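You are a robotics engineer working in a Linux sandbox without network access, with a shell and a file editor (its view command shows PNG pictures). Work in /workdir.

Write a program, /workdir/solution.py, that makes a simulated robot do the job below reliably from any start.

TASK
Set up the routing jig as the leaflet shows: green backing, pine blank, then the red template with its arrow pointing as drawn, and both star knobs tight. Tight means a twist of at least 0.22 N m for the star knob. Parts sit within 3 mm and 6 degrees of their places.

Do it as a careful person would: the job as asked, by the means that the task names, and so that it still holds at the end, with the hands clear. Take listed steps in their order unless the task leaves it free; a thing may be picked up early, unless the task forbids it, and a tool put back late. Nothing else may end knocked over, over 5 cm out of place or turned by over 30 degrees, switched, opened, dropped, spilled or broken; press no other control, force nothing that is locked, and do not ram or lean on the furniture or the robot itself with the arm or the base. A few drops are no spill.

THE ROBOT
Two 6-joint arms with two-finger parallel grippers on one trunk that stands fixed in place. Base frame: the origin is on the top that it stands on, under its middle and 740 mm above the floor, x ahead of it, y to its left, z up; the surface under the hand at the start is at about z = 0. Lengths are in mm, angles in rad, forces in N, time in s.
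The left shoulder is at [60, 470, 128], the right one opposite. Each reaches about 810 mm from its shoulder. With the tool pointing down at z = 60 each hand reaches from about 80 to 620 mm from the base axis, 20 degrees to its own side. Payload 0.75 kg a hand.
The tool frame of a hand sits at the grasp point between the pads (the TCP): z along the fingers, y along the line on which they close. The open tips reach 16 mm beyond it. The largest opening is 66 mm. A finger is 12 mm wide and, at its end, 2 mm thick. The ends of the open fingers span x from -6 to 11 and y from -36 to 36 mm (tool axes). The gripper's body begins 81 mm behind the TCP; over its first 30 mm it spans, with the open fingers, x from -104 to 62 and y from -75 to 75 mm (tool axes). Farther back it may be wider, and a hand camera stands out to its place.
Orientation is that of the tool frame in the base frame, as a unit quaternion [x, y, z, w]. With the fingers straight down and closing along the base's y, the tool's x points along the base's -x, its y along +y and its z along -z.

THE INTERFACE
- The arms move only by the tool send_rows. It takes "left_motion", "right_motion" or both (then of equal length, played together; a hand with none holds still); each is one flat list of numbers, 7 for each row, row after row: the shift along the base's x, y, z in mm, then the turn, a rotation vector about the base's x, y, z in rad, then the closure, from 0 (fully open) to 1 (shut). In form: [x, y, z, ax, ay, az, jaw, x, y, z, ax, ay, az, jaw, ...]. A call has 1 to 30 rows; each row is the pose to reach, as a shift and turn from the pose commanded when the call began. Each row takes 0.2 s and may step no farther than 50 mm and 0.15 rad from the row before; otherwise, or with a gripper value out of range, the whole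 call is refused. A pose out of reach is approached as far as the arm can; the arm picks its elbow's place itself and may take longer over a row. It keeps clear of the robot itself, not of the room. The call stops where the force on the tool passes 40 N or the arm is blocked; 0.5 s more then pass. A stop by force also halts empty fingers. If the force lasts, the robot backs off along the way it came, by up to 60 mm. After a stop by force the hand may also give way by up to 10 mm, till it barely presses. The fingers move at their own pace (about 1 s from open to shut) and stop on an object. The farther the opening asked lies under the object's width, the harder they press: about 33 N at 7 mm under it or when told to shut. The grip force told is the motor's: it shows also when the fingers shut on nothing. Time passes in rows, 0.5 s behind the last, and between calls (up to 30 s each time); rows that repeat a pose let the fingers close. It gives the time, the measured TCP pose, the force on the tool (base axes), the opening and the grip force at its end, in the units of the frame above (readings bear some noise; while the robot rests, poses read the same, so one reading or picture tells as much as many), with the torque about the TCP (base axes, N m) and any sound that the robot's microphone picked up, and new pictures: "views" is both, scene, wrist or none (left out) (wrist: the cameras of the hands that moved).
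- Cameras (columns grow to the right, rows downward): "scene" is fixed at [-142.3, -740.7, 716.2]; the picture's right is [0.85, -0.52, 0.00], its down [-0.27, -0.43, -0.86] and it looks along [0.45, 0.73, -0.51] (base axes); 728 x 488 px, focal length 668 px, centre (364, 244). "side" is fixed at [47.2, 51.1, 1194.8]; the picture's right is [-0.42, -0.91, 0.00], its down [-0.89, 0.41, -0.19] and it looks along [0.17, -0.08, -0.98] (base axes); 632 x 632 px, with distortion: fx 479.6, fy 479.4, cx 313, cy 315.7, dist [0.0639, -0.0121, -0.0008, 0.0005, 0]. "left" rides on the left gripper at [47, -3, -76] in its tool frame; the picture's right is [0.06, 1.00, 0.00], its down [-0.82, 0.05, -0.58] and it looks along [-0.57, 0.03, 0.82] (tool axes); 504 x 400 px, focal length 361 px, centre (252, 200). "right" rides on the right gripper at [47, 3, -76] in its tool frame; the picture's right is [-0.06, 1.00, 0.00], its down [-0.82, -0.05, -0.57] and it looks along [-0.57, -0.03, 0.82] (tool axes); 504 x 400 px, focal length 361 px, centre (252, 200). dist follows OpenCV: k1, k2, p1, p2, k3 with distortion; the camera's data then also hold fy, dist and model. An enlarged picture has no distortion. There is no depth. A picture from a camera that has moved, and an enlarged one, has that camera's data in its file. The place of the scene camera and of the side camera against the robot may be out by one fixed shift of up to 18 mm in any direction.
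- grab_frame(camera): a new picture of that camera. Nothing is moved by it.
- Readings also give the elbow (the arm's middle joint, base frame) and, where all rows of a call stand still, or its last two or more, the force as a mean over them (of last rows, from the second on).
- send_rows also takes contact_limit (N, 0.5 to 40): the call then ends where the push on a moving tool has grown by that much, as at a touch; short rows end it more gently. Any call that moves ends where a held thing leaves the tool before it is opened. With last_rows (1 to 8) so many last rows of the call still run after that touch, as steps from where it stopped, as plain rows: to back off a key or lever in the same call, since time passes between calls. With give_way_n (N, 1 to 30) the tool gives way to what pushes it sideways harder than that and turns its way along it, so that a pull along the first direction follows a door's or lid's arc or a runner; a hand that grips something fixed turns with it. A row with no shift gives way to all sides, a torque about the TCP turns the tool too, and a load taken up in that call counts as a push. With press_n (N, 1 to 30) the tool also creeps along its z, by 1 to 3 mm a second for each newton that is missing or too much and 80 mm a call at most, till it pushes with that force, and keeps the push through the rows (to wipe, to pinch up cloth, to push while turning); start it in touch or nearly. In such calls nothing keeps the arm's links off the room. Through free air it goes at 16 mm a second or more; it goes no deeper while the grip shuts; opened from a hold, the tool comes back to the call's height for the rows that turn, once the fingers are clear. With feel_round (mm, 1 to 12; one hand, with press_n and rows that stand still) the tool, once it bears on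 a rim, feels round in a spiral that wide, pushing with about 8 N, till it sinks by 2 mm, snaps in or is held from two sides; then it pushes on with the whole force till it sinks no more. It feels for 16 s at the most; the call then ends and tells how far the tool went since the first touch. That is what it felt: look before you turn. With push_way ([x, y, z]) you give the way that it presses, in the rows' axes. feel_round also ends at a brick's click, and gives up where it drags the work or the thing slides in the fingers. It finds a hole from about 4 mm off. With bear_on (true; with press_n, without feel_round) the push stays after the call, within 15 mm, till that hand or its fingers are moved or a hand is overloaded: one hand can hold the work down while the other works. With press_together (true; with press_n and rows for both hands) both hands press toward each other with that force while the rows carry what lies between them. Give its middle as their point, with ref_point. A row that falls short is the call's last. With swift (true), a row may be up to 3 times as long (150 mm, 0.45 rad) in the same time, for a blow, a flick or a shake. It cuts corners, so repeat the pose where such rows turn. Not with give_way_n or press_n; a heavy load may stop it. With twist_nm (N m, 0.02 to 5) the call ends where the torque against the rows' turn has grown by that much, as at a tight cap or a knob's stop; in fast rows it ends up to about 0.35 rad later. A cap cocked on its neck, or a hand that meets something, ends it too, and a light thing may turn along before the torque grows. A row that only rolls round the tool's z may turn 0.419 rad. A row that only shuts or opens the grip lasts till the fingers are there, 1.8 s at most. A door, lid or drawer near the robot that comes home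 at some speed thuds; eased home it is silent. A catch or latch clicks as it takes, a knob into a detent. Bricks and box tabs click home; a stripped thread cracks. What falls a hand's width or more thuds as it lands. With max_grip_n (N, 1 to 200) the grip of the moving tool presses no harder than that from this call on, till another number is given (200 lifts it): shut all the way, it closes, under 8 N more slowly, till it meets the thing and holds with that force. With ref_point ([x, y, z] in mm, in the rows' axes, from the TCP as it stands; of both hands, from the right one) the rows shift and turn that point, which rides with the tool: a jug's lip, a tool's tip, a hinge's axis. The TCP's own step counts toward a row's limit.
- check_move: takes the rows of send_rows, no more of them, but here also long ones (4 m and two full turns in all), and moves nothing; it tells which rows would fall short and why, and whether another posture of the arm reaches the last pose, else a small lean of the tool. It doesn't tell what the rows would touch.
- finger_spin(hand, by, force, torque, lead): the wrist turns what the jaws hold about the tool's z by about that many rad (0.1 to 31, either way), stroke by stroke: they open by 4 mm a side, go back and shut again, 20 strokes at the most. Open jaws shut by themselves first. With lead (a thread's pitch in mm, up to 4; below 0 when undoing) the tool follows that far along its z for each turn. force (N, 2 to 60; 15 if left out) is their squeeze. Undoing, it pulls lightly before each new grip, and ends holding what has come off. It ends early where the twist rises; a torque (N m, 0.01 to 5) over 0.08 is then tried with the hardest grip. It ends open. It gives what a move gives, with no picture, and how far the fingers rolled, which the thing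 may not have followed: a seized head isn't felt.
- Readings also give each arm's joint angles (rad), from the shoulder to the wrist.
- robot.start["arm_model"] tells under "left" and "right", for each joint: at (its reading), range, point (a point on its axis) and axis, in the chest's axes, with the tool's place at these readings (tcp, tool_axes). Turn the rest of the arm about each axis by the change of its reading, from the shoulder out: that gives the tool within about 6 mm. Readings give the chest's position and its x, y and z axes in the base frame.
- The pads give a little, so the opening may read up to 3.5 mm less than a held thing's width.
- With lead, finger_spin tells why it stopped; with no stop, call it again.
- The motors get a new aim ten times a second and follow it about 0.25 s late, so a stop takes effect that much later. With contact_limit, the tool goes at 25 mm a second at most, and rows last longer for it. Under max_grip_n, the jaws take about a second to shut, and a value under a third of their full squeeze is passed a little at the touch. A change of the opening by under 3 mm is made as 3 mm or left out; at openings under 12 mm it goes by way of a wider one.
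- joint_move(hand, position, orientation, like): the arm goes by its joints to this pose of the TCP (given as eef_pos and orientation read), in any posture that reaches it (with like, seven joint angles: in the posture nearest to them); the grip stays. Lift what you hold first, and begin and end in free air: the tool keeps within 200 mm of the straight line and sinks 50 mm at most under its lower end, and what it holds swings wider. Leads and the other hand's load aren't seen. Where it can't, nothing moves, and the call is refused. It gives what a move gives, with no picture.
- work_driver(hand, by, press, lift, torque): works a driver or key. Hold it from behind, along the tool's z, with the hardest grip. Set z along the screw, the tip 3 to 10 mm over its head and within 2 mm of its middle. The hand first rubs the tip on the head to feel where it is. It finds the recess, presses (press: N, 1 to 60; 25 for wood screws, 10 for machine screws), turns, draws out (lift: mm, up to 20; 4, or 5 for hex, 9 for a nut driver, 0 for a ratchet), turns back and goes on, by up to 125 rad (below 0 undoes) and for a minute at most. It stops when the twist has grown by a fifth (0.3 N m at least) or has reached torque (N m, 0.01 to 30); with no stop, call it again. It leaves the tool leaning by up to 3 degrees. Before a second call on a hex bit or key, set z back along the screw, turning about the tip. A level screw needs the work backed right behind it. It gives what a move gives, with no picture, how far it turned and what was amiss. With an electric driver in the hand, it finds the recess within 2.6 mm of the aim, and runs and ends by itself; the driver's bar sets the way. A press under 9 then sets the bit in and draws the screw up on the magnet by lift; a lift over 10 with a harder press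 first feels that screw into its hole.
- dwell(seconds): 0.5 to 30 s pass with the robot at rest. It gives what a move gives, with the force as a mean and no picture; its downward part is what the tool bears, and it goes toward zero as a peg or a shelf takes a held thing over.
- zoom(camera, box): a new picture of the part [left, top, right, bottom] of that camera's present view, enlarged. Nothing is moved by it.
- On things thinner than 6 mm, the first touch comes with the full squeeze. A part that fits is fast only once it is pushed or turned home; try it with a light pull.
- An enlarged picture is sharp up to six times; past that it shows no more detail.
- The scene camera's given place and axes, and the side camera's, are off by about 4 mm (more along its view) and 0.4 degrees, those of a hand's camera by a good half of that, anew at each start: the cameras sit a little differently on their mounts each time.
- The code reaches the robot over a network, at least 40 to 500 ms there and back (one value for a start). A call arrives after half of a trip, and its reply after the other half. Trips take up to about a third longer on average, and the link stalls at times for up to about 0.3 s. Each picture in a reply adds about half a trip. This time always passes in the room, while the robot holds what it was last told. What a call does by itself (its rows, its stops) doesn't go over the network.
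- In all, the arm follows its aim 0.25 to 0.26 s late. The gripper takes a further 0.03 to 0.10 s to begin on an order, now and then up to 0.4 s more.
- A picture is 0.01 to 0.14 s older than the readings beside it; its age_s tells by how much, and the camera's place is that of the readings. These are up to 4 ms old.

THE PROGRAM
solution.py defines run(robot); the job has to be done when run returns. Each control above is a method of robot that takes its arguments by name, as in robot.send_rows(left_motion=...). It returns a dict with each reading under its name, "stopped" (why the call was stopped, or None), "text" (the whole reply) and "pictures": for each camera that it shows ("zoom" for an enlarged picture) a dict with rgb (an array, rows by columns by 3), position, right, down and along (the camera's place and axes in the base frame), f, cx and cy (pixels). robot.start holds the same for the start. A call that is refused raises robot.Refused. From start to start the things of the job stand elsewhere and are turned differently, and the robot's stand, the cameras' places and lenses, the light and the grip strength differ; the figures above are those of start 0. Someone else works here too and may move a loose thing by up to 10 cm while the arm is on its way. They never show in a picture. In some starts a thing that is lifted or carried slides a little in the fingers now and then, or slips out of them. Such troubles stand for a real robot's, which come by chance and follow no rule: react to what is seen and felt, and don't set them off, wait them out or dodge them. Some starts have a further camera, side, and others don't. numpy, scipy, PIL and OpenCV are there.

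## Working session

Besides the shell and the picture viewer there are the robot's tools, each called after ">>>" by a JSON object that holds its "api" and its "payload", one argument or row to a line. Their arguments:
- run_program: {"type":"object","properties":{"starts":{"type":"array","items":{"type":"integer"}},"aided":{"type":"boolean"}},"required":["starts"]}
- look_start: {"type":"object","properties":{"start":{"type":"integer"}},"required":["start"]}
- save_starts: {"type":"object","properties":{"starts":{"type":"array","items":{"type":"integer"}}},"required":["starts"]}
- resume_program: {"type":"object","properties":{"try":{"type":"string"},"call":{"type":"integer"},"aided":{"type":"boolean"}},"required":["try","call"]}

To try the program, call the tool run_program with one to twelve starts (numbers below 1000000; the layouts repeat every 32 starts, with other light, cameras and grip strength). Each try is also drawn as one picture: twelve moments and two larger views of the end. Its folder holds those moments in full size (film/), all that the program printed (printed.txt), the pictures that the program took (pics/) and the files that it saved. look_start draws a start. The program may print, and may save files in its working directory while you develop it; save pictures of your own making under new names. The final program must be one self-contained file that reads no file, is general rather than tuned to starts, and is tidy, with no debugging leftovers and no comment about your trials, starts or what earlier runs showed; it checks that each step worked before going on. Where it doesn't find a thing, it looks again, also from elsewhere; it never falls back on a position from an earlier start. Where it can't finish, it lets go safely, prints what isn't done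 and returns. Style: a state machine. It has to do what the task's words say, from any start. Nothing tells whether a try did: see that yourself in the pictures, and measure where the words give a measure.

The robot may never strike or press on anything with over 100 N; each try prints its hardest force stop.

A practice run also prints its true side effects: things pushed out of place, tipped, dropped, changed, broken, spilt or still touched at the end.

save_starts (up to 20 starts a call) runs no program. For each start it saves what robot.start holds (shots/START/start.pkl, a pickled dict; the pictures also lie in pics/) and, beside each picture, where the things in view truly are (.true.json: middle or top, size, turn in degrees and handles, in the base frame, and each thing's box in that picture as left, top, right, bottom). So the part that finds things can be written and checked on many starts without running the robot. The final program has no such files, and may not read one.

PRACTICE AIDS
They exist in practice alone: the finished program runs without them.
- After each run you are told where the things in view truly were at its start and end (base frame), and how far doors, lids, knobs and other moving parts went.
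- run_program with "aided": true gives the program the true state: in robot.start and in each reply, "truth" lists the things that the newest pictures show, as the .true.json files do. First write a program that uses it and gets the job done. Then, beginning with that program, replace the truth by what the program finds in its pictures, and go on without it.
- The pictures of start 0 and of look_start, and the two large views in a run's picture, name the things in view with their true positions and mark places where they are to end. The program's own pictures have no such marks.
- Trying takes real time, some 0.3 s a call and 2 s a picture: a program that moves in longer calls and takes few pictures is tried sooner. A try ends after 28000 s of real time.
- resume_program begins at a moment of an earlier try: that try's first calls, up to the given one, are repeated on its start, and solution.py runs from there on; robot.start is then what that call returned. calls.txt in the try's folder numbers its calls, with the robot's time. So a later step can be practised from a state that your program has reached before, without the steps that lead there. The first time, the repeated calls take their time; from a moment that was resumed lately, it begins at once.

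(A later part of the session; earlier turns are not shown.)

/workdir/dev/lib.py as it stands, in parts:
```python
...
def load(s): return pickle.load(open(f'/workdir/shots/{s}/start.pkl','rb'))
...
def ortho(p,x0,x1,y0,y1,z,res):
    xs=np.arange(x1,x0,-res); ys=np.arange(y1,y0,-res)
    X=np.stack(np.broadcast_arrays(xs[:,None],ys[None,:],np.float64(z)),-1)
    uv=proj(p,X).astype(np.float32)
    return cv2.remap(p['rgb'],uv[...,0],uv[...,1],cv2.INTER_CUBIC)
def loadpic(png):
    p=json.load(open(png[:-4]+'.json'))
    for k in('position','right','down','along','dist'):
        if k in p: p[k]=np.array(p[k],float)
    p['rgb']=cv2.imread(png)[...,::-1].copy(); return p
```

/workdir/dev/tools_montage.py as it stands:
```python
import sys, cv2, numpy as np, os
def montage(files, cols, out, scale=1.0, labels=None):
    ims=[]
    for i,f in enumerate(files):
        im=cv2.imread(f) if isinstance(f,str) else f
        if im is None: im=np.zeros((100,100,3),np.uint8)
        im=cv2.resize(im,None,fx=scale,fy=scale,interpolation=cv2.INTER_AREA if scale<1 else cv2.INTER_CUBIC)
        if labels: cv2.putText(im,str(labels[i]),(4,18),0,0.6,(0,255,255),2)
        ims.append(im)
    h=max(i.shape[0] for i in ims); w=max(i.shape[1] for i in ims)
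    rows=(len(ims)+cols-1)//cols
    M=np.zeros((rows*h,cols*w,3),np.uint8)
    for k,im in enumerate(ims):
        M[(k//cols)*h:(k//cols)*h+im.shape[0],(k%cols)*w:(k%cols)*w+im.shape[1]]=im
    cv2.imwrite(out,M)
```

>>> {"api": "run_program", "payload": {
  "starts": [6]
}}

```text
start 6: the program ran to its end; ended at 91 s after 56 calls; force stops 0; side effects: none; picture: runs/004_start6/film.png
truly, at the start (base frame, mm): aluminum fence middle [278.0, 23.0, 27.0], turned 2.0 degrees; fiberboard backing middle [385.0, 548.0, 6.0], turned 133.0 degrees; pine blank middle [213.0, -91.0, 10.0], turned -5.0 degrees; arrow template middle [348.0, 428.0, 16.0], turned 0.0 degrees; stop peg middle [191.0, 191.0, 20.0], turned -17.0 degrees; spacer collar middle [183.0, 176.0, 5.0], turned -109.0 degrees; stop peg middle [409.0, 395.0, 20.0], turned -160.0 degrees; spacer collar middle [109.0, 138.0, 5.0], turned 29.0 degrees; star knob middle [245.0, 359.0, 12.0], turned 66.0 degrees; star knob middle [124.0, 339.0, 12.0], turned -17.0 degrees; thumb nut middle [374.0, -401.0, 149.0], turned -90.0 degrees; lantern roof middle [328.0, -355.0, 165.0], turned -90.0 degrees; thumb nut middle [282.0, -309.0, 149.0], turned -90.0 degrees; amber pane middle [282.0, -355.0, 78.0], turned -90.0 degrees; amber pane middle [328.0, -309.0, 78.0], turned -180.0 degrees; lantern frame middle [328.0, -355.0, 76.0], turned -90.0 degrees
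truly, at the end (base frame, mm): aluminum fence middle [278.0, 23.0, 27.0], turned 2.0 degrees; fiberboard backing middle [385.0, 548.0, 6.0], turned 133.0 degrees; pine blank middle [213.0, -91.0, 10.0], turned -5.0 degrees; arrow template middle [348.0, 428.0, 16.0], turned 0.0 degrees; stop peg middle [191.0, 191.0, 20.0], turned -17.0 degrees; spacer collar middle [183.0, 176.0, 5.0], turned -109.0 degrees; stop peg middle [409.0, 395.0, 20.0], turned -160.0 degrees; spacer collar middle [109.0, 138.0, 5.0], turned 29.0 degrees; star knob middle [245.0, 359.0, 12.0], turned 66.0 degrees; star knob middle [124.0, 339.0, 12.0], turned -17.0 degrees; thumb nut middle [374.0, -401.0, 149.0], turned -90.0 degrees; lantern roof middle [328.0, -355.0, 165.0], turned -90.0 degrees; thumb nut middle [282.0, -309.0, 149.0], turned -90.0 degrees; amber pane middle [282.0, -355.0, 78.0], turned -90.0 degrees; amber pane middle [328.0, -309.0, 78.0], turned -180.0 degrees; lantern frame middle [328.0, -355.0, 76.0], turned -90.0 degrees

(0, 1, 0) [-0.7  0.9  0.2] [0. 0. 0.] [2.5, -2.9, 0.5] [0.876, -0.19, 0.0, 2.011, 0.014, 1.323, 0.859]
(0, 1, 0) [-0.2  0.2 -0.1] [-0.   -0.   -0.11] [1.2, -1.7, 0.3] [0.876, -0.19, 0.0, 2.011, 0.014, 1.325, 0.859]
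(0, 1, 0) [-1.   1.2  0.3] [0. 0. 0.] [1.7, -2.3, -0.6] [0.876, -0.195, 0.0, 2.016, 0.014, 1.325, 0.859]
(0, 1, 0) [-0.3  0.4  0.4] [0.   0.   0.11] [1.6, -2.3, -1.1] [0.876, -0.197, 0.0, 2.016, 0.014, 1.326, 0.859]
(0, 1, 0) [-0.1  0.6  0.6] [-0.   -0.   -0.11] [1.2, -2.5, 0.1] [0.876, -0.201, 0.0, 2.018, 0.014, 1.328, 0.857]
(0, -1, 0) [-0.1  0.2  0. ] [0. 0. 0.] [1.8, -2.0, 1.0] [0.874, -0.201, 0.0, 2.018, 0.014, 1.328, 0.857]
(0, -1, 0) [ 0.   0.1 -0.1] [0. 0. 0.] [1.2, -1.4, 0.5] [0.874, -0.201, 0.0, 2.019, 0.014, 1.328, 0.857]
(0, -1, 0) [-0.1  0.1 -0.1] [0. 0. 0.] [-0.1, 0.0, 0.3] [0.874, -0.201, 0.0, 2.019, 0.014, 1.328, 0.857]
(0, -1, 0) [0.  0.  0.1] [0. 0. 0.] [0.1, -0.6, 0.4] [0.874, -0.201, 0.0, 2.019, 0.014, 1.328, 0.857]
(0, -1, 0) [-0.1 -0.2  0. ] [0.   0.   0.11] [0.1, 0.4, 0.1] [0.876, -0.201, 0.0, 2.019, 0.014, 1.328, 0.859]
(0, -1, 0) [ 0.4 -0.6 -0.4] [-0.12 -0.11 -0.11] [-1.9, 0.8, 0.9] [0.876, -0.199, 0.0, 2.018, 0.014, 1.325, 0.859]
(0, 0, -1) [-0.2 -0.5  0. ] [0.   0.   0.11] [-0.3, 0.9, 0.6] [0.876, -0.199, 0.0, 2.018, 0.014, 1.323, 0.86]
(0, 0, -1) [ 0.3 -0.9 -0.5] [-0.12 -0.11  0.  ] [-0.5, 1.6, 1.1] [0.878, -0.197, 0.0, 2.018, 0.014, 1.319, 0.86]
(0, 0, -1) [ 0.6 -0.5 -0.2] [-0.12 -0.11 -0.11] [0.3, 0.1, 1.2] [0.878, -0.197, 0.0, 2.018, 0.014, 1.314, 0.86]
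(0, 0, -1) [-0.1  0.  -0.2] [0. 0. 0.] [0.5, 0.0, 1.3] [0.878, -0.195, 0.0, 2.019, 0.014, 1.314, 0.86]
(0, 0, -1) [ 0.1 -0.2 -0.2] [-0.11  0.    0.  ] [0.1, -0.3, 2.1] [0.878, -0.195, 0.0, 2.019, 0.014, 1.312, 0.86]
(0, 0, -1) [ 0.9 -0.8 -0.8] [-0.   -0.11  0.  ] [0.4, 0.3, 1.6] [0.878, -0.194, 0.0, 2.019, 0.014, 1.307, 0.86]
(0, 0, 1) [-0.2  0.1 -0.3] [ 0.    0.11 -0.  ] [0.5, 0.7, 0.7] [0.878, -0.194, 0.0, 2.021, 0.014, 1.307, 0.86]
(0, 0, 1) [-0.8  0.5 -0.3] [ 0.23 -0.   -0.  ] [1.4, 1.2, -0.9] [0.878, -0.194, 0.0, 2.021, 0.014, 1.311, 0.86]
(0, 0, 1) [-0.5  0.5  0. ] [ 0.12  0.11 -0.  ] [1.2, -0.4, -1.1] [0.878, -0.194, 0.0, 2.021, 0.014, 1.314, 0.86]
(0, 0, 1) [-0.3  0.2  0. ] [ 0.12  0.23 -0.  ] [0.5, 0.7, 0.3] [0.88, -0.194, 0.0, 2.021, 0.016, 1.316, 0.86]
(0, 0, 1) [-0.1  0.   0.1] [0. 0. 0.] [-0.6, 1.6, -0.7] [0.88, -0.194, 0.0, 2.021, 0.016, 1.318, 0.86]
(0, 0, 1) [ 0.  -0.1  0.1] [0. 0. 0.] [0.3, 0.8, -0.3] [0.88, -0.194, 0.0, 2.019, 0.016, 1.318, 0.86]
```

```bash
cd /workdir; d=$(ls -d runs/* | tail -1); head -50 $d/printed.txt; ls $d/pics | wc -l
```

```text
[-3.4  2.   4.3] [ 0.11 -0.8  -0.34] None 2.4 [0.4, 0.1, 2.1]
time: 2.4
left_eef_pos: [243.4, 242.2, 159.5]
left_orientation: [0.003, 1.0, 0.001, 0.007]
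left_force: [0.4, 0.1, 2.1]
left_wrist_torque: [0.07, 0.06, -0.08]
left_grip_width: 65.9
left_grip_force: 0.2
left_joint angles: [0.901, -0.195, 0.0, 2.018, -0.01, 1.312, 0.899]
left_elbow: [59.8, 470.0, 434.0]
right_eef_pos: [394.6, -469.5, 201.7]
right_orientation: [-0.001, 1.0, -0.001, -0.011]
right_force: [-1.2, -0.2, 0.5]
right_wrist_torque: [0.0, 0.01, -0.01]
right_grip_width: 65.9
right_grip_force: 0.1
right_joint angles: [0.002, -0.065, 0.0, 1.735, -0.002, 1.492, 0.0]
right_elbow: [99.9, -470.1, 431.1]
left joints allow a turn about the tool's z of: [3.84, -2.094]
chest position: [-0.2, -0.0, 128.1]
chest axes: [[1.0, 0.0, 0.0], [0.0, 1.0, 0.0], [0.0, 0.0, 1.0]]
[ 0.4  1.3 -6.9] [0.54 0.63 0.62] None 4.2 [-3.1, 1.9, -1.9]
[ 1.2 -1.8  1.5] [ 0.42 -0.09  0.24] None 6.1 [-2.7, 1.5, -1.9]
[ 1.9 -1.9  0.2] [ 0.08  0.02 -0.91] None 8.6 [1.6, -2.3, 1.3]
[-4.3  2.3 -3. ] [-0.2   0.8   0.01] None 11.1 [-2.6, 1.2, -1.7]
[-1.2 -1.8  0.7] [-0.81  1.3   0.16] None 13.9 [-3.2, 0.2, -1.2]
[ 3.5  3.4 -1.2] [-0.6   0.64  0.86] None 16.8 [-4.0, 1.6, -2.2]
[ 0.3 -0.5 -1.8] [-0.34  0.57 -0.57] None 19.3 [-4.7, 2.5, -2.3]
[ 4.4 -4.   0.7] [ 0.98 -0.07 -0.79] None 22.0 [4.0, -2.4, 0.7]
[-3.   3.4  3.5] [ 1.32 -0.33  0.01] None 24.9 [-1.8, 3.4, -0.5]
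[ 2.  -4.2  1.6] [ 0.82 -0.49 -0.3 ] None 27.6 [1.2, -0.4, 0.7]
[ 0.6  1.  -1.9] [0.79 0.02 0.13] None 30.6 [3.2, -2.3, 0.6]
[-2.5  5.7 -0.9] [ 0.6  -0.64 -0.23] None 33.3 [-0.9, 2.4, -1.2]
[-2.5 -4.2 -3.1] [ 1.38 -0.24 -0.4 ] None 36.2 [-3.4, 4.1, -2.4]
[ 5.  -2.5  0. ] [-0.03  1.79  1.17] None 39.1 [4.2, -1.8, 0.9]
[-1.   2.6  3.6] [-0.34  0.8  -0.11] None 41.8 [2.0, -1.2, 2.1]
(1, 0, 0) [-0.2  0.2  0.2] [-0.   -0.11 -0.11] [2.1, -1.5, 1.1] [0.876, -0.183, 0.0, 2.007, 0.014, 1.323, 0.867]
(1, 0, 0) [-0.1  0.   0. ] [ 0.11 -0.   -0.23] [0.2, -0.6, -0.5] [0.876, -0.185, 0.0, 2.007, 0.014, 1.323, 0.864]
(1, 0, 0) [0.  0.1 0.1] [0. 0. 0.] [0.3, -0.9, -0.1] [0.876, -0.185, 0.0, 2.007, 0.014, 1.323, 0.862]
(1, 0, 0) [0. 0. 0.] [-0.   -0.   -0.11] [-0.3, -0.1, -0.1] [0.876, -0.185, 0.0, 2.007, 0.014, 1.323, 0.862]
(1, 0, 0) [ 0.1 -0.1  0.1] [0. 0. 0.] [0.2, 0.6, 0.1] [0.876, -0.185, 0.0, 2.007, 0.014, 1.323, 0.86]
(1, 0, 0) [ 0.2 -0.2  0.4] [-0.12  0.   -0.23] [-0.4, 0.8, -0.7] [0.876, -0.185, 0.0, 2.007, 0.014, 1.323, 0.859]
(-1, 0, 0) [ 0.2 -0.1  0.1] [0. 0. 0.] [-1.1, 0.1, -0.9] [0.876, -0.185, 0.0, 2.005, 0.014, 1.323, 0.859]
(-1, 0, 0) [0.1 0.1 0. ] [0. 0. 0.] [-0.9, -0.4, -0.6] [0.876, -0.185, 0.0, 2.005, 0.014, 1.323, 0.857]
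(-1, 0, 0) [0. 0. 0.] [0. 0. 0.] [0.2, -1.0, 0.6] [0.874, -0.185, 0.0, 2.005, 0.014, 1.323, 0.857]
(-1, 0, 0) [ 0.   0.1 -0.1] [0. 0. 0.] [1.9, -2.0, 0.6] [0.874, -0.185, 0.0, 2.007, 0.014, 1.323, 0.857]
(-1, 0, 0) [-0.1  0.1  0. ] [0. 0. 0.] [1.1, -1.6, 0.0] [0.874, -0.185, 0.0, 2.007, 0.014, 1.323, 0.857]
(-1, 0, 0) [-0.1  0.  -0.1] [0.   0.   0.11] [2.7, -0.4, -0.3] [0.876, -0.185, 0.0, 2.007, 0.014, 1.323, 0.859]
(0, 1, 0) [-0.2  0.1  0. ] [0. 0. 0.] [1.4, -2.4, 0.3] [0.876, -0.185, 0.0, 2.007, 0.014, 1.323, 0.859]
(0, 1, 0) [-0.7  0.9  0.2] [0. 0. 0.] [2.5, -2.9, 0.5] [0.876, -0.19, 0.0, 2.011, 0.014, 1.323, 0.859]
48
```

```bash
cd /workdir/dev; python3 -c "
from lib import *
d='../runs/004_start6/pics/'
fs=sorted(glob.glob(d+'*.png')); print([os.path.basename(f) for f in fs])
l=[f for f in fs if 'left' in f][1:13]
montage(l,4,'../tmp/a.png',0.9,list(range(1,13)))
montage([f for f in fs if 'zoom' in f],2,'../tmp/b.png',1.2)
"
```

```text
['000_left.png', '000_right.png', '000_scene.png', '000_side.png', '001_left.png', '002_left.png', '003_left.png', '005_left.png', '006_left.png', '007_left.png', '009_left.png', '010_left.png', '012_left.png', '013_left.png', '015_left.png', '016_left.png', '018_left.png', '019_left.png', '021_left.png', '022_left.png', '069_zoom.png', '070_zoom.png', '071_zoom.png', '072_zoom.png']
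```

View /workdir/tmp/a.png

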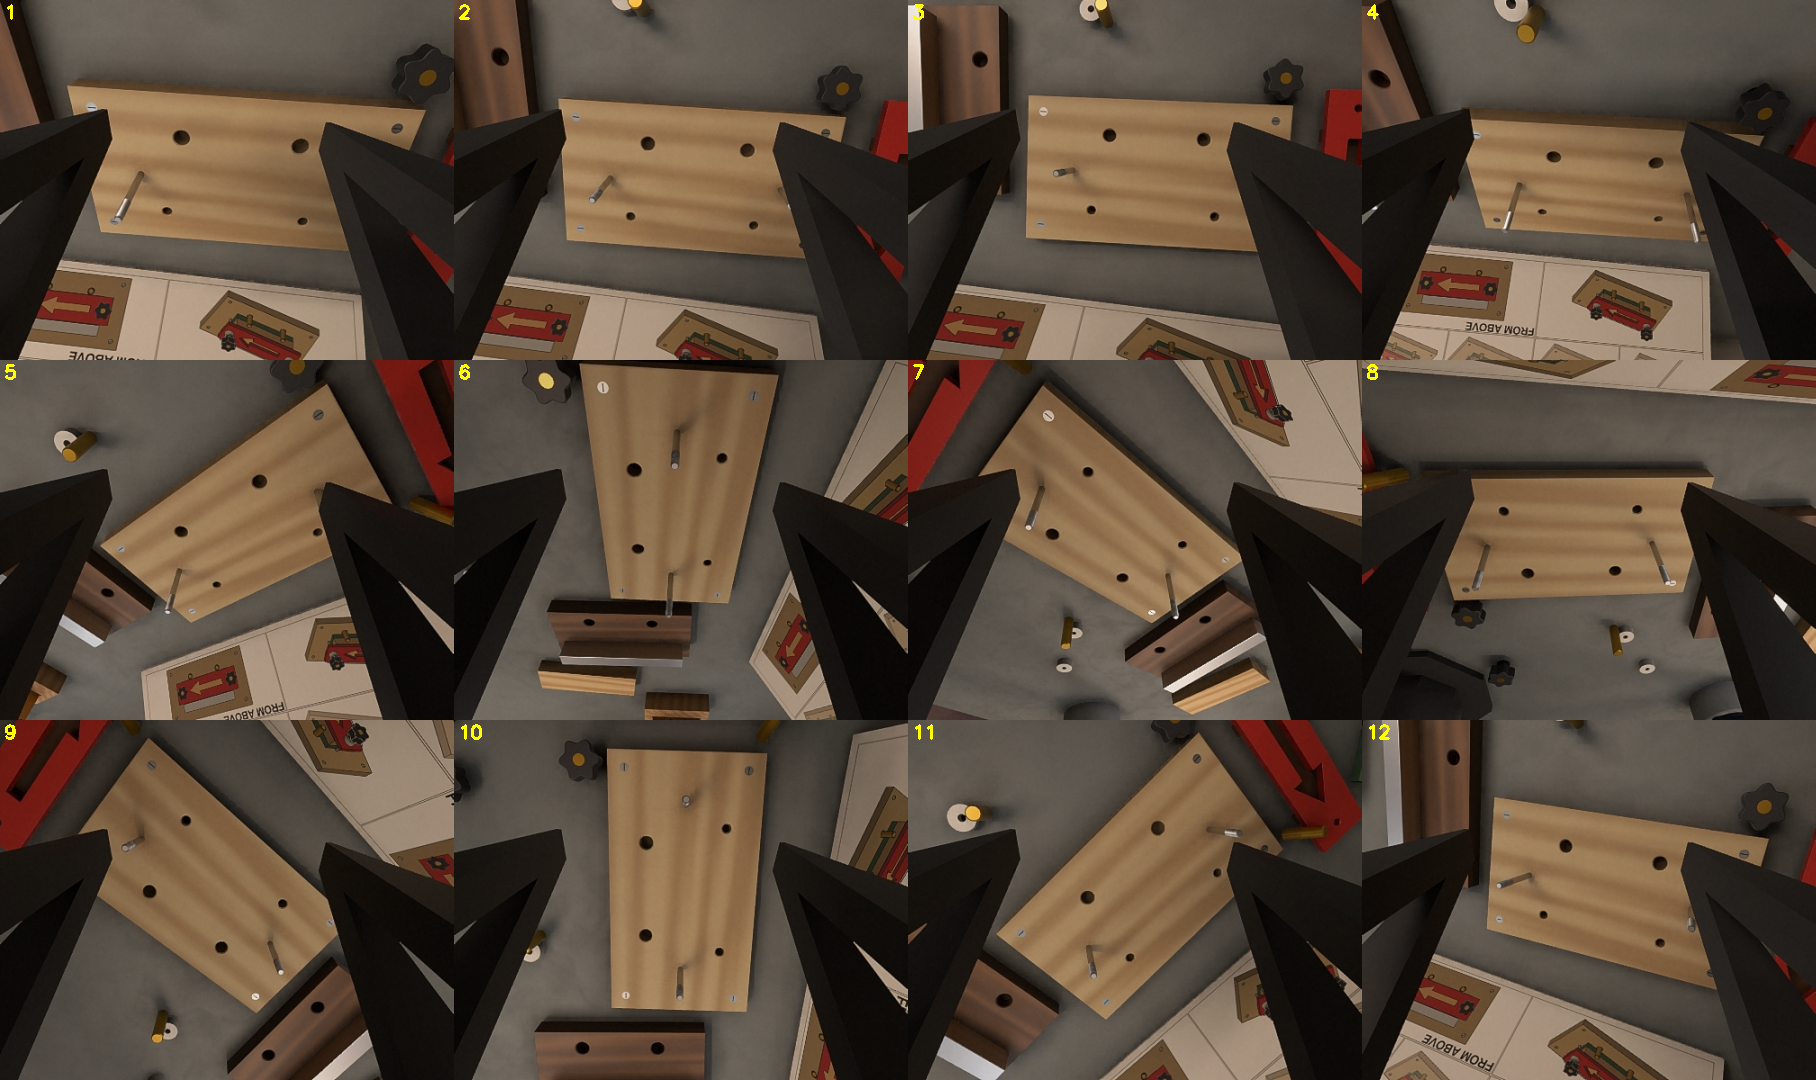

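View /workdir/tmp/b.png

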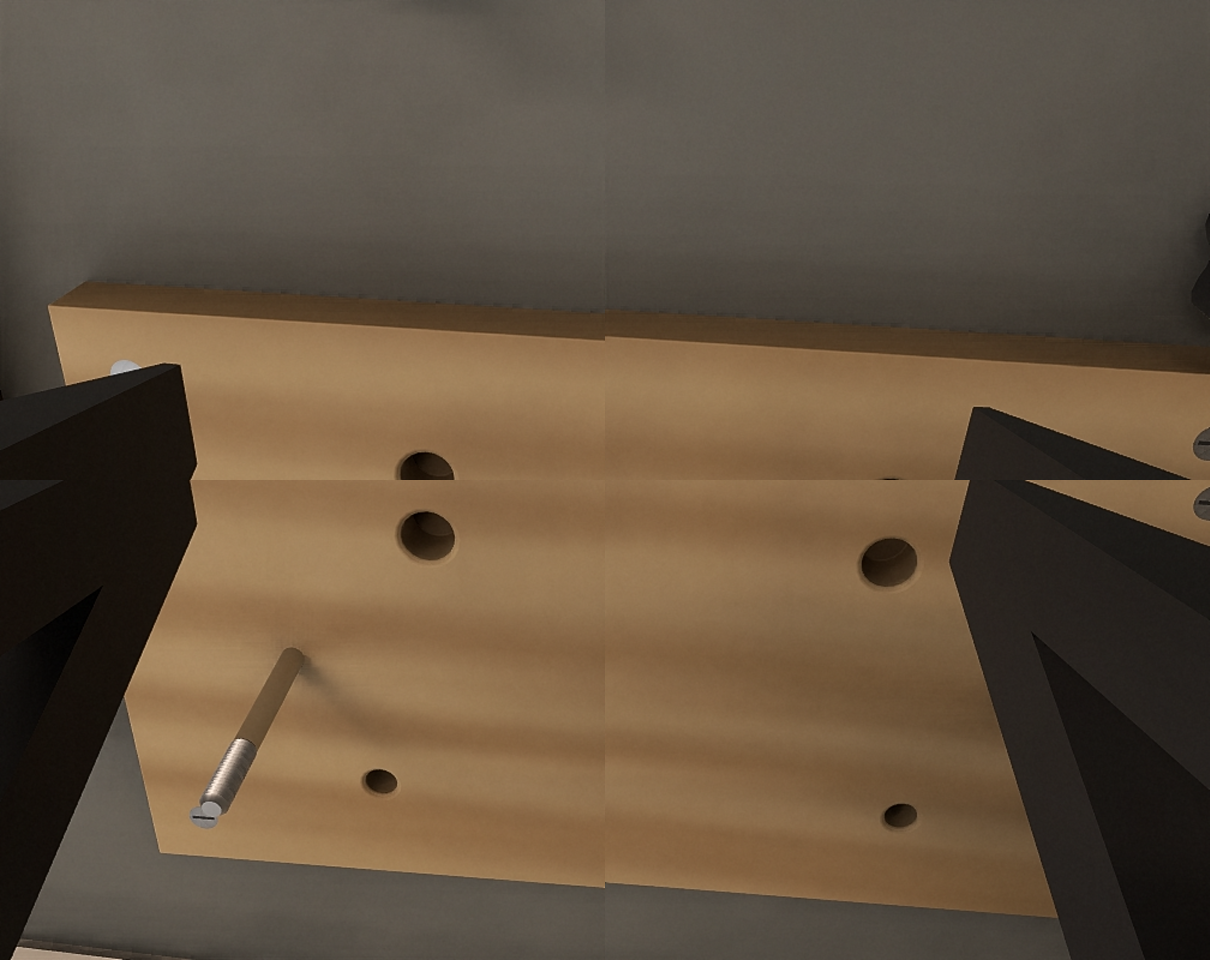

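```bash
cd /workdir/dev; python3 -c "
from lib import *
p=loadpic('../runs/003_start6/pics/007_zoom.png')
o=ortho(p,258,438,95,395,18,0.25)[...,::-1].copy()
for x in range(260,440,10): cv2.line(o,(0,int((438-x)*4)),(12,int((438-x)*4)),(0,255,0),1); cv2.putText(o,str(x),(14,int((438-x)*4)+4),0,0.35,(0,255,0),1)
for y in range(100,400,10): cv2.line(o,(int((395-y)*4),0),(int((395-y)*4),12),(0,255,0),1); cv2.putText(o,str(y),(int((395-y)*4)-10,24),0,0.35,(0,255,0),1)
cv2.imwrite('../tmp/a.png',o)
"
```

```text
(no output)
```

View /workdir/tmp/a.png

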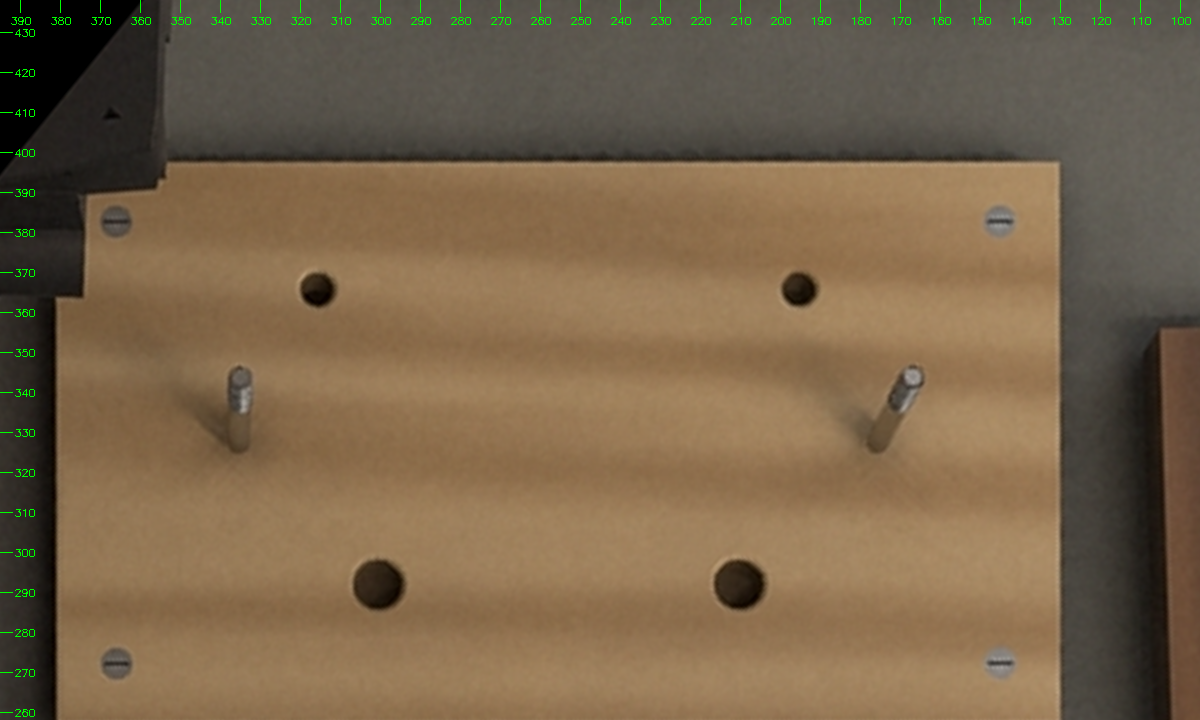

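```bash
cd /workdir/dev; cat > ef.py <<'EOF'
import numpy as np, cv2
from scipy.spatial.transform import Rotation as Ro
from scipy.optimize import least_squares
def T_of(R,p):
    T=np.eye(4); T[:3,:3]=R; T[:3,3]=p; return T
def inv(T): return T_of(T[:3,:3].T,-T[:3,:3].T@T[:3,3])
def tf(T,P): return P@T[:3,:3].T+T[:3,3]
def exp6(v): return T_of(Ro.from_rotvec(v[3:]).as_matrix(),v[:3])
def log6(T): return np.r_[T[:3,3],Ro.from_matrix(T[:3,:3]).as_rotvec()]
def camT(p):
    R=np.array([p['right'],p['down'],p['along']]).T
    u,_,vt=np.linalg.svd(R); return T_of(u@vt,p['position'])
def pr(p,C): return np.stack([p['cx']+p['f']*C[...,0]/C[...,2],p['cy']+p['f']*C[...,1]/C[...,2]],-1)-0.5
def circle(c,r,n):
    a=np.arange(n)*2*np.pi/n
    N=np.c_[np.cos(a),np.sin(a),0*a]
    return np.array(c)+r*N, N
def seg(a,b,n,out):
    s=(np.arange(n)+.5)/n
    return np.array(a)+s[:,None]*(np.array(b)-np.array(a)), np.tile(out,(n,1)).astype(float)
def sample(img,uv):
    return cv2.remap(img,uv[...,0].astype(np.float32),uv[...,1].astype(np.float32),cv2.INTER_LINEAR,borderMode=cv2.BORDER_REPLICATE)
def search(img,uv,n,rng):
    """strongest rise of img along n"""
    s=np.arange(-rng-1,rng+1.01,0.5)
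    t=np.c_[-n[:,1],n[:,0]]
    prof=sum(sample(img,uv[:,None]+s[None,:,None]*n[:,None]+k*t[:,None]) for k in(-1,0,1))/3
    g=prof[:,2:]-prof[:,:-2]; s=s[1:-1]
    i=np.argmax(g[:,1:-1],1)+1; k=np.arange(len(i))
    a,b,c=g[k,i-1],g[k,i],g[k,i+1]
    den=a-2*b+c; off=np.where(den<-1e-9,0.5*(a-c)/np.minimum(den,-1e-9),0).clip(-1,1)
    return s[i]+0.5*off,b
EOF
cat > fitbase.py <<'EOF'
from lib import *; from ef import *
import sys
G=dict(L=125,W=70,fx=38,fy=60,fr=4.3,px=-35.5,py=45,pr=6.4,sx=55,sy=110,sr=3.9,dz=-0.8)
def model(G):
    P=[];N=[];K=[]
    def add(pn,k): P.append(pn[0]);N.append(pn[1]);K.extend([k]*len(pn[0]))
    for s in(-1,1):
        add(circle([G['fx'],s*G['fy'],G['dz']],G['fr'],20),0); add(circle([G['px'],s*G['py'],G['dz']],G['pr'],24),0)
        for u in(-1,1): add(circle([u*G['sx'],s*G['sy'],0],G['sr'],12),1)
        add(seg([s*G['W'],-G['L'],0],[s*G['W'],G['L'],0],30,[s,0,0]),2); add(seg([-G['W'],s*G['L'],0],[G['W'],s*G['L'],0],20,[0,s,0]),2)
    return np.vstack(P),np.vstack(N),np.array(K)
def feats(p):
    f=cv2.GaussianBlur(p['rgb'].astype(np.float32),(0,0),0.7)
    lum=f.mean(2); return [lum,f[...,0]-f[...,2],-(f[...,0]-f[...,2])]
def measure(p,T,G,rng,F,fm):
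    P,N,K=model(G); C=tf(T,P); uv=pr(p,C)
    t=pr(p,tf(T,P+0.01*np.cross([0,0,1],N)))-uv; n=np.c_[t[:,1],-t[:,0]]; n/=np.linalg.norm(n,axis=1)[:,None]
    n*=np.sign((n*(pr(p,tf(T,P+0.01*N))-uv)).sum(1))[:,None]
    d=np.zeros(len(P)); g=d.copy()
    for k in range(3): d[K==k],g[K==k]=search(F[k],uv[K==k],n[K==k],rng)
    h,w=fm.shape
    ok=(g>4)&(uv[:,0]>2)&(uv[:,0]<w-3)&(uv[:,1]>2)&(uv[:,1]<h-3)&(sample(fm,uv[:,None])[:,0]<0.5)
    return uv+d[:,None]*n,n,ok
def coarse(p,T0):
    # dark blobs vs holes by translation search
    P,N,K=model(G); f=cv2.GaussianBlur(p['rgb'].astype(np.float32),(0,0),1.5); lum=f.mean(2); wood=f[...,0]-f[...,2]
    H=np.array([[38,60,0],[38,-60,0],[-35.5,45,0],[-35.5,-45,0.]]); best=None
    ring=np.vstack([circle(h,11,8)[0] for h in H])
    for a in np.radians(np.arange(-6,6.1,1.5)):
        T=T0@exp6(np.r_[0,0,0,0,0,a]); u=pr(p,tf(T,H)); v=pr(p,tf(T,ring))
        S=np.stack(np.meshgrid(np.arange(-50,51,1.),np.arange(-50,51,1.)),-1).reshape(-1,1,2)
        sc=(sample(wood,v[None]+S).reshape(-1,4,8).min(2)-sample(lum,u[None]+S)).clip(0,None).sum(1)
        i=sc.argmax()
        if best is None or sc[i]>best[0]: best=(sc[i],T,S[i,0])
    _,T,s=best
    return exp6(np.r_[0,0,0,-s[1]/p['f']*0.9,s[0]/p['f']*0.95,0])@T
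def fit(p,T,G,F,fm):
    for rng in(8,6,4,3,2,2):
        m,n,ok=measure(p,T,G,rng,F,fm); P=model(G)[0][ok]
        r=least_squares(lambda v:((pr(p,tf(T@exp6(v),P))-m[ok])*n[ok]).sum(1),np.zeros(6),loss='cauchy',f_scale=rng/8,x_scale=[1,1,1,.01,.01,.01])
        T=T@exp6(r.x)
    return T,m,n,ok,np.median(abs(r.fun))
if __name__=='__main__':
    log=pickle.load(open('../runs/004_start6/log.pkl','rb'))
    pics=[l['pics']['left'] for l in log if 'left' in l['pics']]
    mx=np.max([p['rgb'].max(2) for p in pics],0); fm=cv2.dilate((mx<75).astype(np.uint8),np.ones((7,7))).astype(np.float32)
    TB=T_of(np.eye(3),[328,245,18]); Ts=[];M=[];ims=[]
    for p in pics:
        F=feats(p); T,m,n,ok,e=fit(p,coarse(p,inv(camT(p))@TB),G,F,fm); Ts.append(T); M.append((m,n,ok)); 
        im=p['rgb'][...,::-1].copy()
        for u in pr(p,tf(T,model(G)[0]))[ok]: im[int(u[1]+.5),int(u[0]+.5)]=(0,255,0)
        ims.append(im)
        E=TB@inv(T); D=E@inv(camT(p)); print(ok.sum(),round(e,2),np.round(E[:3,3]-p['position'],1),np.round(np.degrees(log6(D)[3:]),2))
    montage(ims,4,'../tmp/a.png',0.8)
    keys=[k for k in G if k not in('L',)]
    def res(x):
        g=dict(G); g.update(zip(keys,x)); P=model(g)[0]; out=[]
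        for i,(p,T,(m,n,ok)) in enumerate(zip(pics,Ts,M)):
            out.append(((pr(p,tf(T@exp6(x[len(keys)+6*i:][:6]),P[ok]))-m[ok])*n[ok]).sum(1))
        return np.concatenate(out)
    r=least_squares(res,np.r_[[G[k] for k in keys],np.zeros(6*len(pics))],loss='cauchy',f_scale=.25,x_scale='jac',max_nfev=30)
    print(dict(zip(keys,np.round(r.x,2))),np.median(abs(r.fun)))
EOF
python3 fitbase.py
```

```text
131 0.55 [-0.   2.   7.4] [-3.35  4.21 -0.29]
192 0.19 [-15.4   5.6   3.8] [-4.47  0.87 -0.65]
205 0.16 [-14.4   8.7   3.6] [-5.14  0.36 -0.51]
172 0.18 [-18.3   3.8   2.8] [-2.66  2.45 -0.82]
206 0.14 [-13.    3.4  -0.7] [-3.87  0.66 -0.87]
236 0.1 [-9.   2.5 -1.8] [-3.73 -0.73 -0.74]
207 0.11 [-7.6  0.9 -0.3] [-3.75 -0.56 -0.94]
177 0.15 [-9.8 -0.1  2.1] [-3.94 -0.15 -1.19]
199 0.08 [-9.3  1.4 -2.1] [-3.13  1.23 -1.44]
236 0.11 [-9.5  5.9 -3.7] [-3.69  1.98 -1.4 ]
221 0.14 [-12.2   6.7   0.6] [-3.67  2.71 -1.06]
205 0.16 [-13.4   6.2   2.6] [-4.72 -0.58 -0.19]
185 0.17 [-17.9   1.7   4.8] [-3.24  1.89 -0.81]
235 0.17 [-16.7  -0.4   4.8] [-3.51  1.4  -1.26]
210 0.14 [-16.2   4.5   7.7] [-4.52  0.17 -0.65]
188 0.18 [-15.6   2.9   3.1] [-3.57  1.39 -0.37]
{'W': np.float64(70.1), 'fx': np.float64(38.38), 'fy': np.float64(59.99), 'fr': np.float64(4.15), 'px': np.float64(-35.15), 'py': np.float64(45.0), 'pr': np.float64(6.23), 'sx': np.float64(55.03), 'sy': np.float64(110.07), 'sr': np.float64(3.78), 'dz': np.float64(-0.58)} 0.09663187225311162
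```

```bash
cd /workdir/dev; cat > kin.py <<'EOF'
from ef import *
J=[0,1,3,4,5,6]
class Kin:
    def __init__(s,m,chest=(0,0,128)):
        s.q0=np.array(m['at'])[J]; s.pt=np.array(m['point'])[J]+chest; a=np.array(m['axis'])[J]; s.ax=a/np.linalg.norm(a,axis=1)[:,None]
        u,_,vt=np.linalg.svd(np.array(m['tool_axes']).T); s.T0=T_of(u@vt,np.array(m['tcp'])+chest)
    def chain(s,q):
        T=np.eye(4); pts=[];axs=[]
        for p,a,d in zip(s.pt,s.ax,q-s.q0):
            pts.append(tf(T,p)); axs.append(T[:3,:3]@a)
            R=Ro.from_rotvec(a*d).as_matrix(); T=T@T_of(R,p-R@p)
        return T@s.T0,np.array(pts),np.array(axs)
    def fk(s,q): return s.chain(q)[0]
    def jac(s,q):
        T,P,A=s.chain(q); return np.vstack([np.cross(A,T[:3,3]-P).T,A.T])
    def ik(s,T,q):
        q=np.array(q,float)
        for _ in range(20):
            C=s.fk(q); e=np.r_[T[:3,3]-C[:3,3],Ro.from_matrix(T[:3,:3]@C[:3,:3].T).as_rotvec()]
            d=np.linalg.lstsq(s.jac(q),e,rcond=None)[0]; q+=d
            if abs(d).max()<1e-7: break
        return q
    def grav(s,q):
        T,P,A=s.chain(q); z=T[:3,2]; x=T[:3,0]
        ms=[(0.8,(P[1]+P[2])/2*0.6+0.4*P[2],1),(0.75,(P[2]+P[4])/2,2),(0.75,T[:3,3]-125*z-15*x,5)]
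        tau=np.zeros(6)
        for m,c,j in ms:
            for i in range(j+1): tau[i]+=A[i]@np.cross((c-P[i])/1000,[0,0,-9.81*m])
        return tau
def toolT(r,h='left'): return T_of(Ro.from_quat(r[h+'_orientation']).as_matrix(),r[h+'_eef_pos'])
EOF
cat > an1.py <<'EOF'
from fitbase import *; from kin import *
np.set_printoptions(suppress=True,linewidth=200,precision=2)
G.update(fx=38.4,fr=4.2,px=-35.2,pr=6.25,sr=3.8,dz=-0.6)
log=pickle.load(open('../runs/004_start6/log.pkl','rb')); st=load(6)
K=Kin(st['arm_model']['left'])
L=[l for l in log if 'left' in l['pics']]; pics=[l['pics']['left'] for l in L]
mx=np.max([p['rgb'].max(2) for p in pics],0); fm=cv2.dilate((mx<75).astype(np.uint8),np.ones((7,7))).astype(np.float32)
TB=T_of(np.eye(3),[328,245,18])
mounts=[inv(toolT(l['r']))@camT(p) for l,p in zip(L,pics)]
M=mounts[0]@exp6(np.mean([log6(inv(mounts[0])@m) for m in mounts],0)); print(np.round(M,4))
prev=np.array(st['left_joint angles'])[J]; D=[]
for l,p in zip(L,pics):
    F=feats(p); T,m,n,ok,e=fit(p,coarse(p,inv(camT(p))@TB),G,F,fm)
    qr=np.array(l['r']['left_joint angles'])[J]; q=K.ik(camT(p)@inv(M),qr)
    if e<0.3: D.append((p,T,m,n,ok,q,q-prev))
    prev=q
    qt=K.ik(TB@inv(T)@inv(M),q)
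    print(np.round(q-qr,4)*1000,np.degrees(qt-q),K.grav(q),np.sign(D[-1][-1]) if D else '')
P=model(G)[0]
def run(usec,useh):
  def cam(x,q,dq): return K.fk(q+np.radians(x[:6]+usec*x[6:12]*K.grav(q)+useh*x[20:26]*np.sign(dq)))@M@exp6(np.r_[x[12:15],np.radians(x[15:18])])
  def res(x):
    B=T_of(np.eye(3),[328+x[18],245+x[19],18]); out=[]
    for p,T,m,n,ok,q,dq in D: out.append(((pr(p,tf(inv(cam(x,q,dq))@B,P[ok]))-m[ok])*n[ok]).sum(1)*0.3)
    return np.r_[np.concatenate(out),x[:6]/30,x[6:12]/3,x[12:15]/2,x[15:18]/.25,x[20:]]
  r=least_squares(res,np.zeros(26),loss='soft_l1',f_scale=1.); x=r.x
  print('b',x[:6],'c',x[6:12],'mount',x[12:18],'base',x[18:20],'h',x[20:],np.std(r.fun)/.3)
  B=T_of(np.eye(3),[328+x[18],245+x[19],18])
  for p,T,m,n,ok,q,dq in D[::2]:
    E=cam(x,q,dq)@T; print('   ',E[:3,3]-B[:3,3],np.degrees(log6(E)[3:]))
run(0,0);run(1,0);run(1,1)
EOF
python3 an1.py
```

```text
[[  0.06  -0.82  -0.57  47.01]
 [  1.     0.05   0.03  -3.11]
 [  0.    -0.58   0.82 -74.86]
 [  0.     0.     0.     1.  ]]
[ 2.2 -0.6 -0.2 -0.9  0.4  1.5] [-2.58 -0.43 -0.24  5.61  0.9  -4.22] [ 0.    3.28  3.28  0.09  0.07 -0.  ] 
[-0.2 -0.2  0.6  0.8 -0.4  1.1] [-0.24 -3.42  3.49  3.74 -1.98 -1.64] [ 0.    4.3   3.27 -0.02 -0.03 -0.  ] [-1.  1. -1.  1.  1. -1.]
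[ 0.7  0.3 -0.4 -0.5 -1.8 -0.2] [-0.8  -3.98  5.2   3.51 -2.99 -2.58] [ 0.    5.87  3.16 -0.09 -0.14 -0.  ] [-1.  1. -1.  1.  1. -1.]
[ 2.4 -0.2 -0.4 -0.2  0.6  3. ] [ 1.96 -2.5   1.73  3.26 -0.6   0.63] [0.   2.48 3.32 0.18 0.07 0.  ] [ 1. -1.  1. -1. -1.  1.]
[1.7 0.2 1.3 0.6 0.7 2. ] [-0.19 -3.16  2.22  3.38 -0.8  -1.41] [ 0.    2.07  3.39 -0.01  0.1   0.  ] [-1. -1. -1.  1.  1. -1.]
[ 2.3 -1.2  0.8  1.  -1.2  1.2] [-1.33 -2.53  2.29  3.36 -1.41 -2.56] [ 0.    3.36  3.31 -0.11  0.03  0.  ] [-1.  1. -1.  1. -1. -1.]
[ 1.9 -0.8  0.7  0.1 -0.9  1.2] [-0.89 -2.32  2.9   3.41 -2.21 -2.16] [ 0.    5.49  3.25 -0.1  -0.06 -0.  ] [ 1.  1. -1. -1.  1. -1.]
[ 2.3 -1.   1.2 -0.2 -0.4  2.8] [-0.46 -3.    4.32  3.44 -3.19 -1.69] [ 0.    6.71  3.21 -0.06 -0.1  -0.  ] [ 1.  1. -1. -1.  1. -1.]
[ 3.   0.7 -0.7  1.5  0.   3.2] [-0.31 -2.22  2.23  3.37 -1.54 -1.43] [0.   4.64 3.32 0.09 0.01 0.  ] [ 1. -1.  1. -1. -1.  1.]
[ 2.2  1.2 -1.2 -0.1  0.8  2.8] [-0.53 -2.64  2.89  3.68 -1.82 -1.56] [ 0.    4.96  3.21  0.11 -0.09 -0.  ] [ 1.  1. -1.  1.  1.  1.]
[ 1.8  0.9 -1.4  0.3  1.2  1. ] [-0.07 -2.84  2.94  3.94 -1.67 -1.23] [ 0.    4.92  3.19  0.13 -0.11 -0.03] [ 1. -1.  1.  1.  1.  1.]
[ 1.8 -1.6  2.1 -0.6 -0.6  1.3] [-1.19 -3.43  3.48  3.63 -1.58 -2.58] [ 0.    3.74  3.28 -0.16 -0.02  0.03] [-1. -1.  1.  1. -1.  1.]
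[ 1.9 -0.5  0.3  1.1  0.3  2.2] [ 1.01 -2.71  2.76  3.47 -1.92 -0.27] [ 0.    4.56  3.27  0.12 -0.02  0.  ] [ 1.  1. -1. -1. -1.  1.]
[ 2.8  0.1  1.2  0.6 -0.5  3.1] [ 0.58 -2.91  4.06  3.38 -2.99 -0.66] [ 0.    6.57  3.22  0.08 -0.09  0.  ] [-1.  1. -1. -1.  1.  1.]
[ 1.4 -1.3  2.9  0.2 -0.5 -0.4] [-0.24 -3.43  3.78  3.74 -2.32 -1.7 ] [ 0.    4.92  3.27 -0.09 -0.03 -0.  ] [-1. -1.  1.  1.  1. -1.]
[ 1.6 -1.7  0.2  1.1  1.1  2.2] [-2.47 -0.61  0.08  5.45  0.66 -4.13] [0.   3.35 3.27 0.07 0.07 0.  ] [-1. -1.  1.  1.  1. -1.]
b [-1.19 -0.2  -0.22  3.35 -1.37 -2.42] c [ 0. -0.  0. -0. -0. -0.] mount [ 3.25 -1.59 -0.36  0.09  0.02 -0.01] base [15.86 -2.64] h [0. 0. 0. 0. 0. 0.] 0.2959805530060056
    [ 0.12 -0.15 -0.21] [ 0.14 -0.13  0.05]
    [ 0.48  0.1  -0.51] [-0.01 -0.12  0.08]
    [0.02 0.04 0.12] [ 0.06 -0.13  0.02]
    [-0.13  0.13  0.15] [ 0.11 -0.12 -0.1 ]
    [ 0.15 -0.15  0.07] [ 0.16 -0.09  0.01]
    [-0.22 -0.22  0.18] [ 0.2  -0.22  0.02]
    [ 0.03  0.11 -0.03] [-0.08 -0.05 -0.03]
b [-1.16 -0.22 -0.28  3.36 -1.54 -2.39] c [-0.    0.01  0.07 -0.2  -0.39 -0.48] mount [ 3.15 -1.13 -1.3   0.1   0.03 -0.01] base [15.54 -2.64] h [0. 0. 0. 0. 0. 0.] 0.2860649169402139
    [ 0.11 -0.11 -0.25] [ 0.18 -0.07  0.08]
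    [ 0.42  0.06 -0.39] [-0.01 -0.14  0.05]
    [0.   0.03 0.18] [ 0.05 -0.11  0.03]
    [-0.11  0.09  0.08] [ 0.13 -0.04 -0.09]
    [ 0.13 -0.15  0.02] [ 0.23 -0.06 -0.04]
    [-0.19 -0.18  0.18] [ 0.2  -0.15  0.07]
    [ 0.06  0.1  -0.11] [-0.01  0.   -0.03]
b [-1.14 -0.24 -0.16  3.36 -1.54 -2.37] c [ 0.    0.01  0.04 -0.15 -0.43 -0.31] mount [ 3.06 -1.17 -1.24  0.09  0.03 -0.  ] base [15.43 -2.75] h [-0.01 -0.02 -0.01 -0.01 -0.01 -0.02] 0.28125253121316224
    [ 0.12 -0.12 -0.19] [ 0.19 -0.09  0.09]
    [ 0.44  0.02 -0.43] [-0.02 -0.12  0.05]
    [-0.05  0.04  0.21] [ 0.04 -0.13  0.04]
    [-0.08  0.1   0.14] [ 0.11 -0.04 -0.06]
    [ 0.12 -0.09  0.06] [ 0.21 -0.07 -0.04]
    [-0.16 -0.22  0.17] [ 0.21 -0.15  0.04]
    [ 0.02  0.04 -0.09] [-0.03  0.01 -0.05]
```

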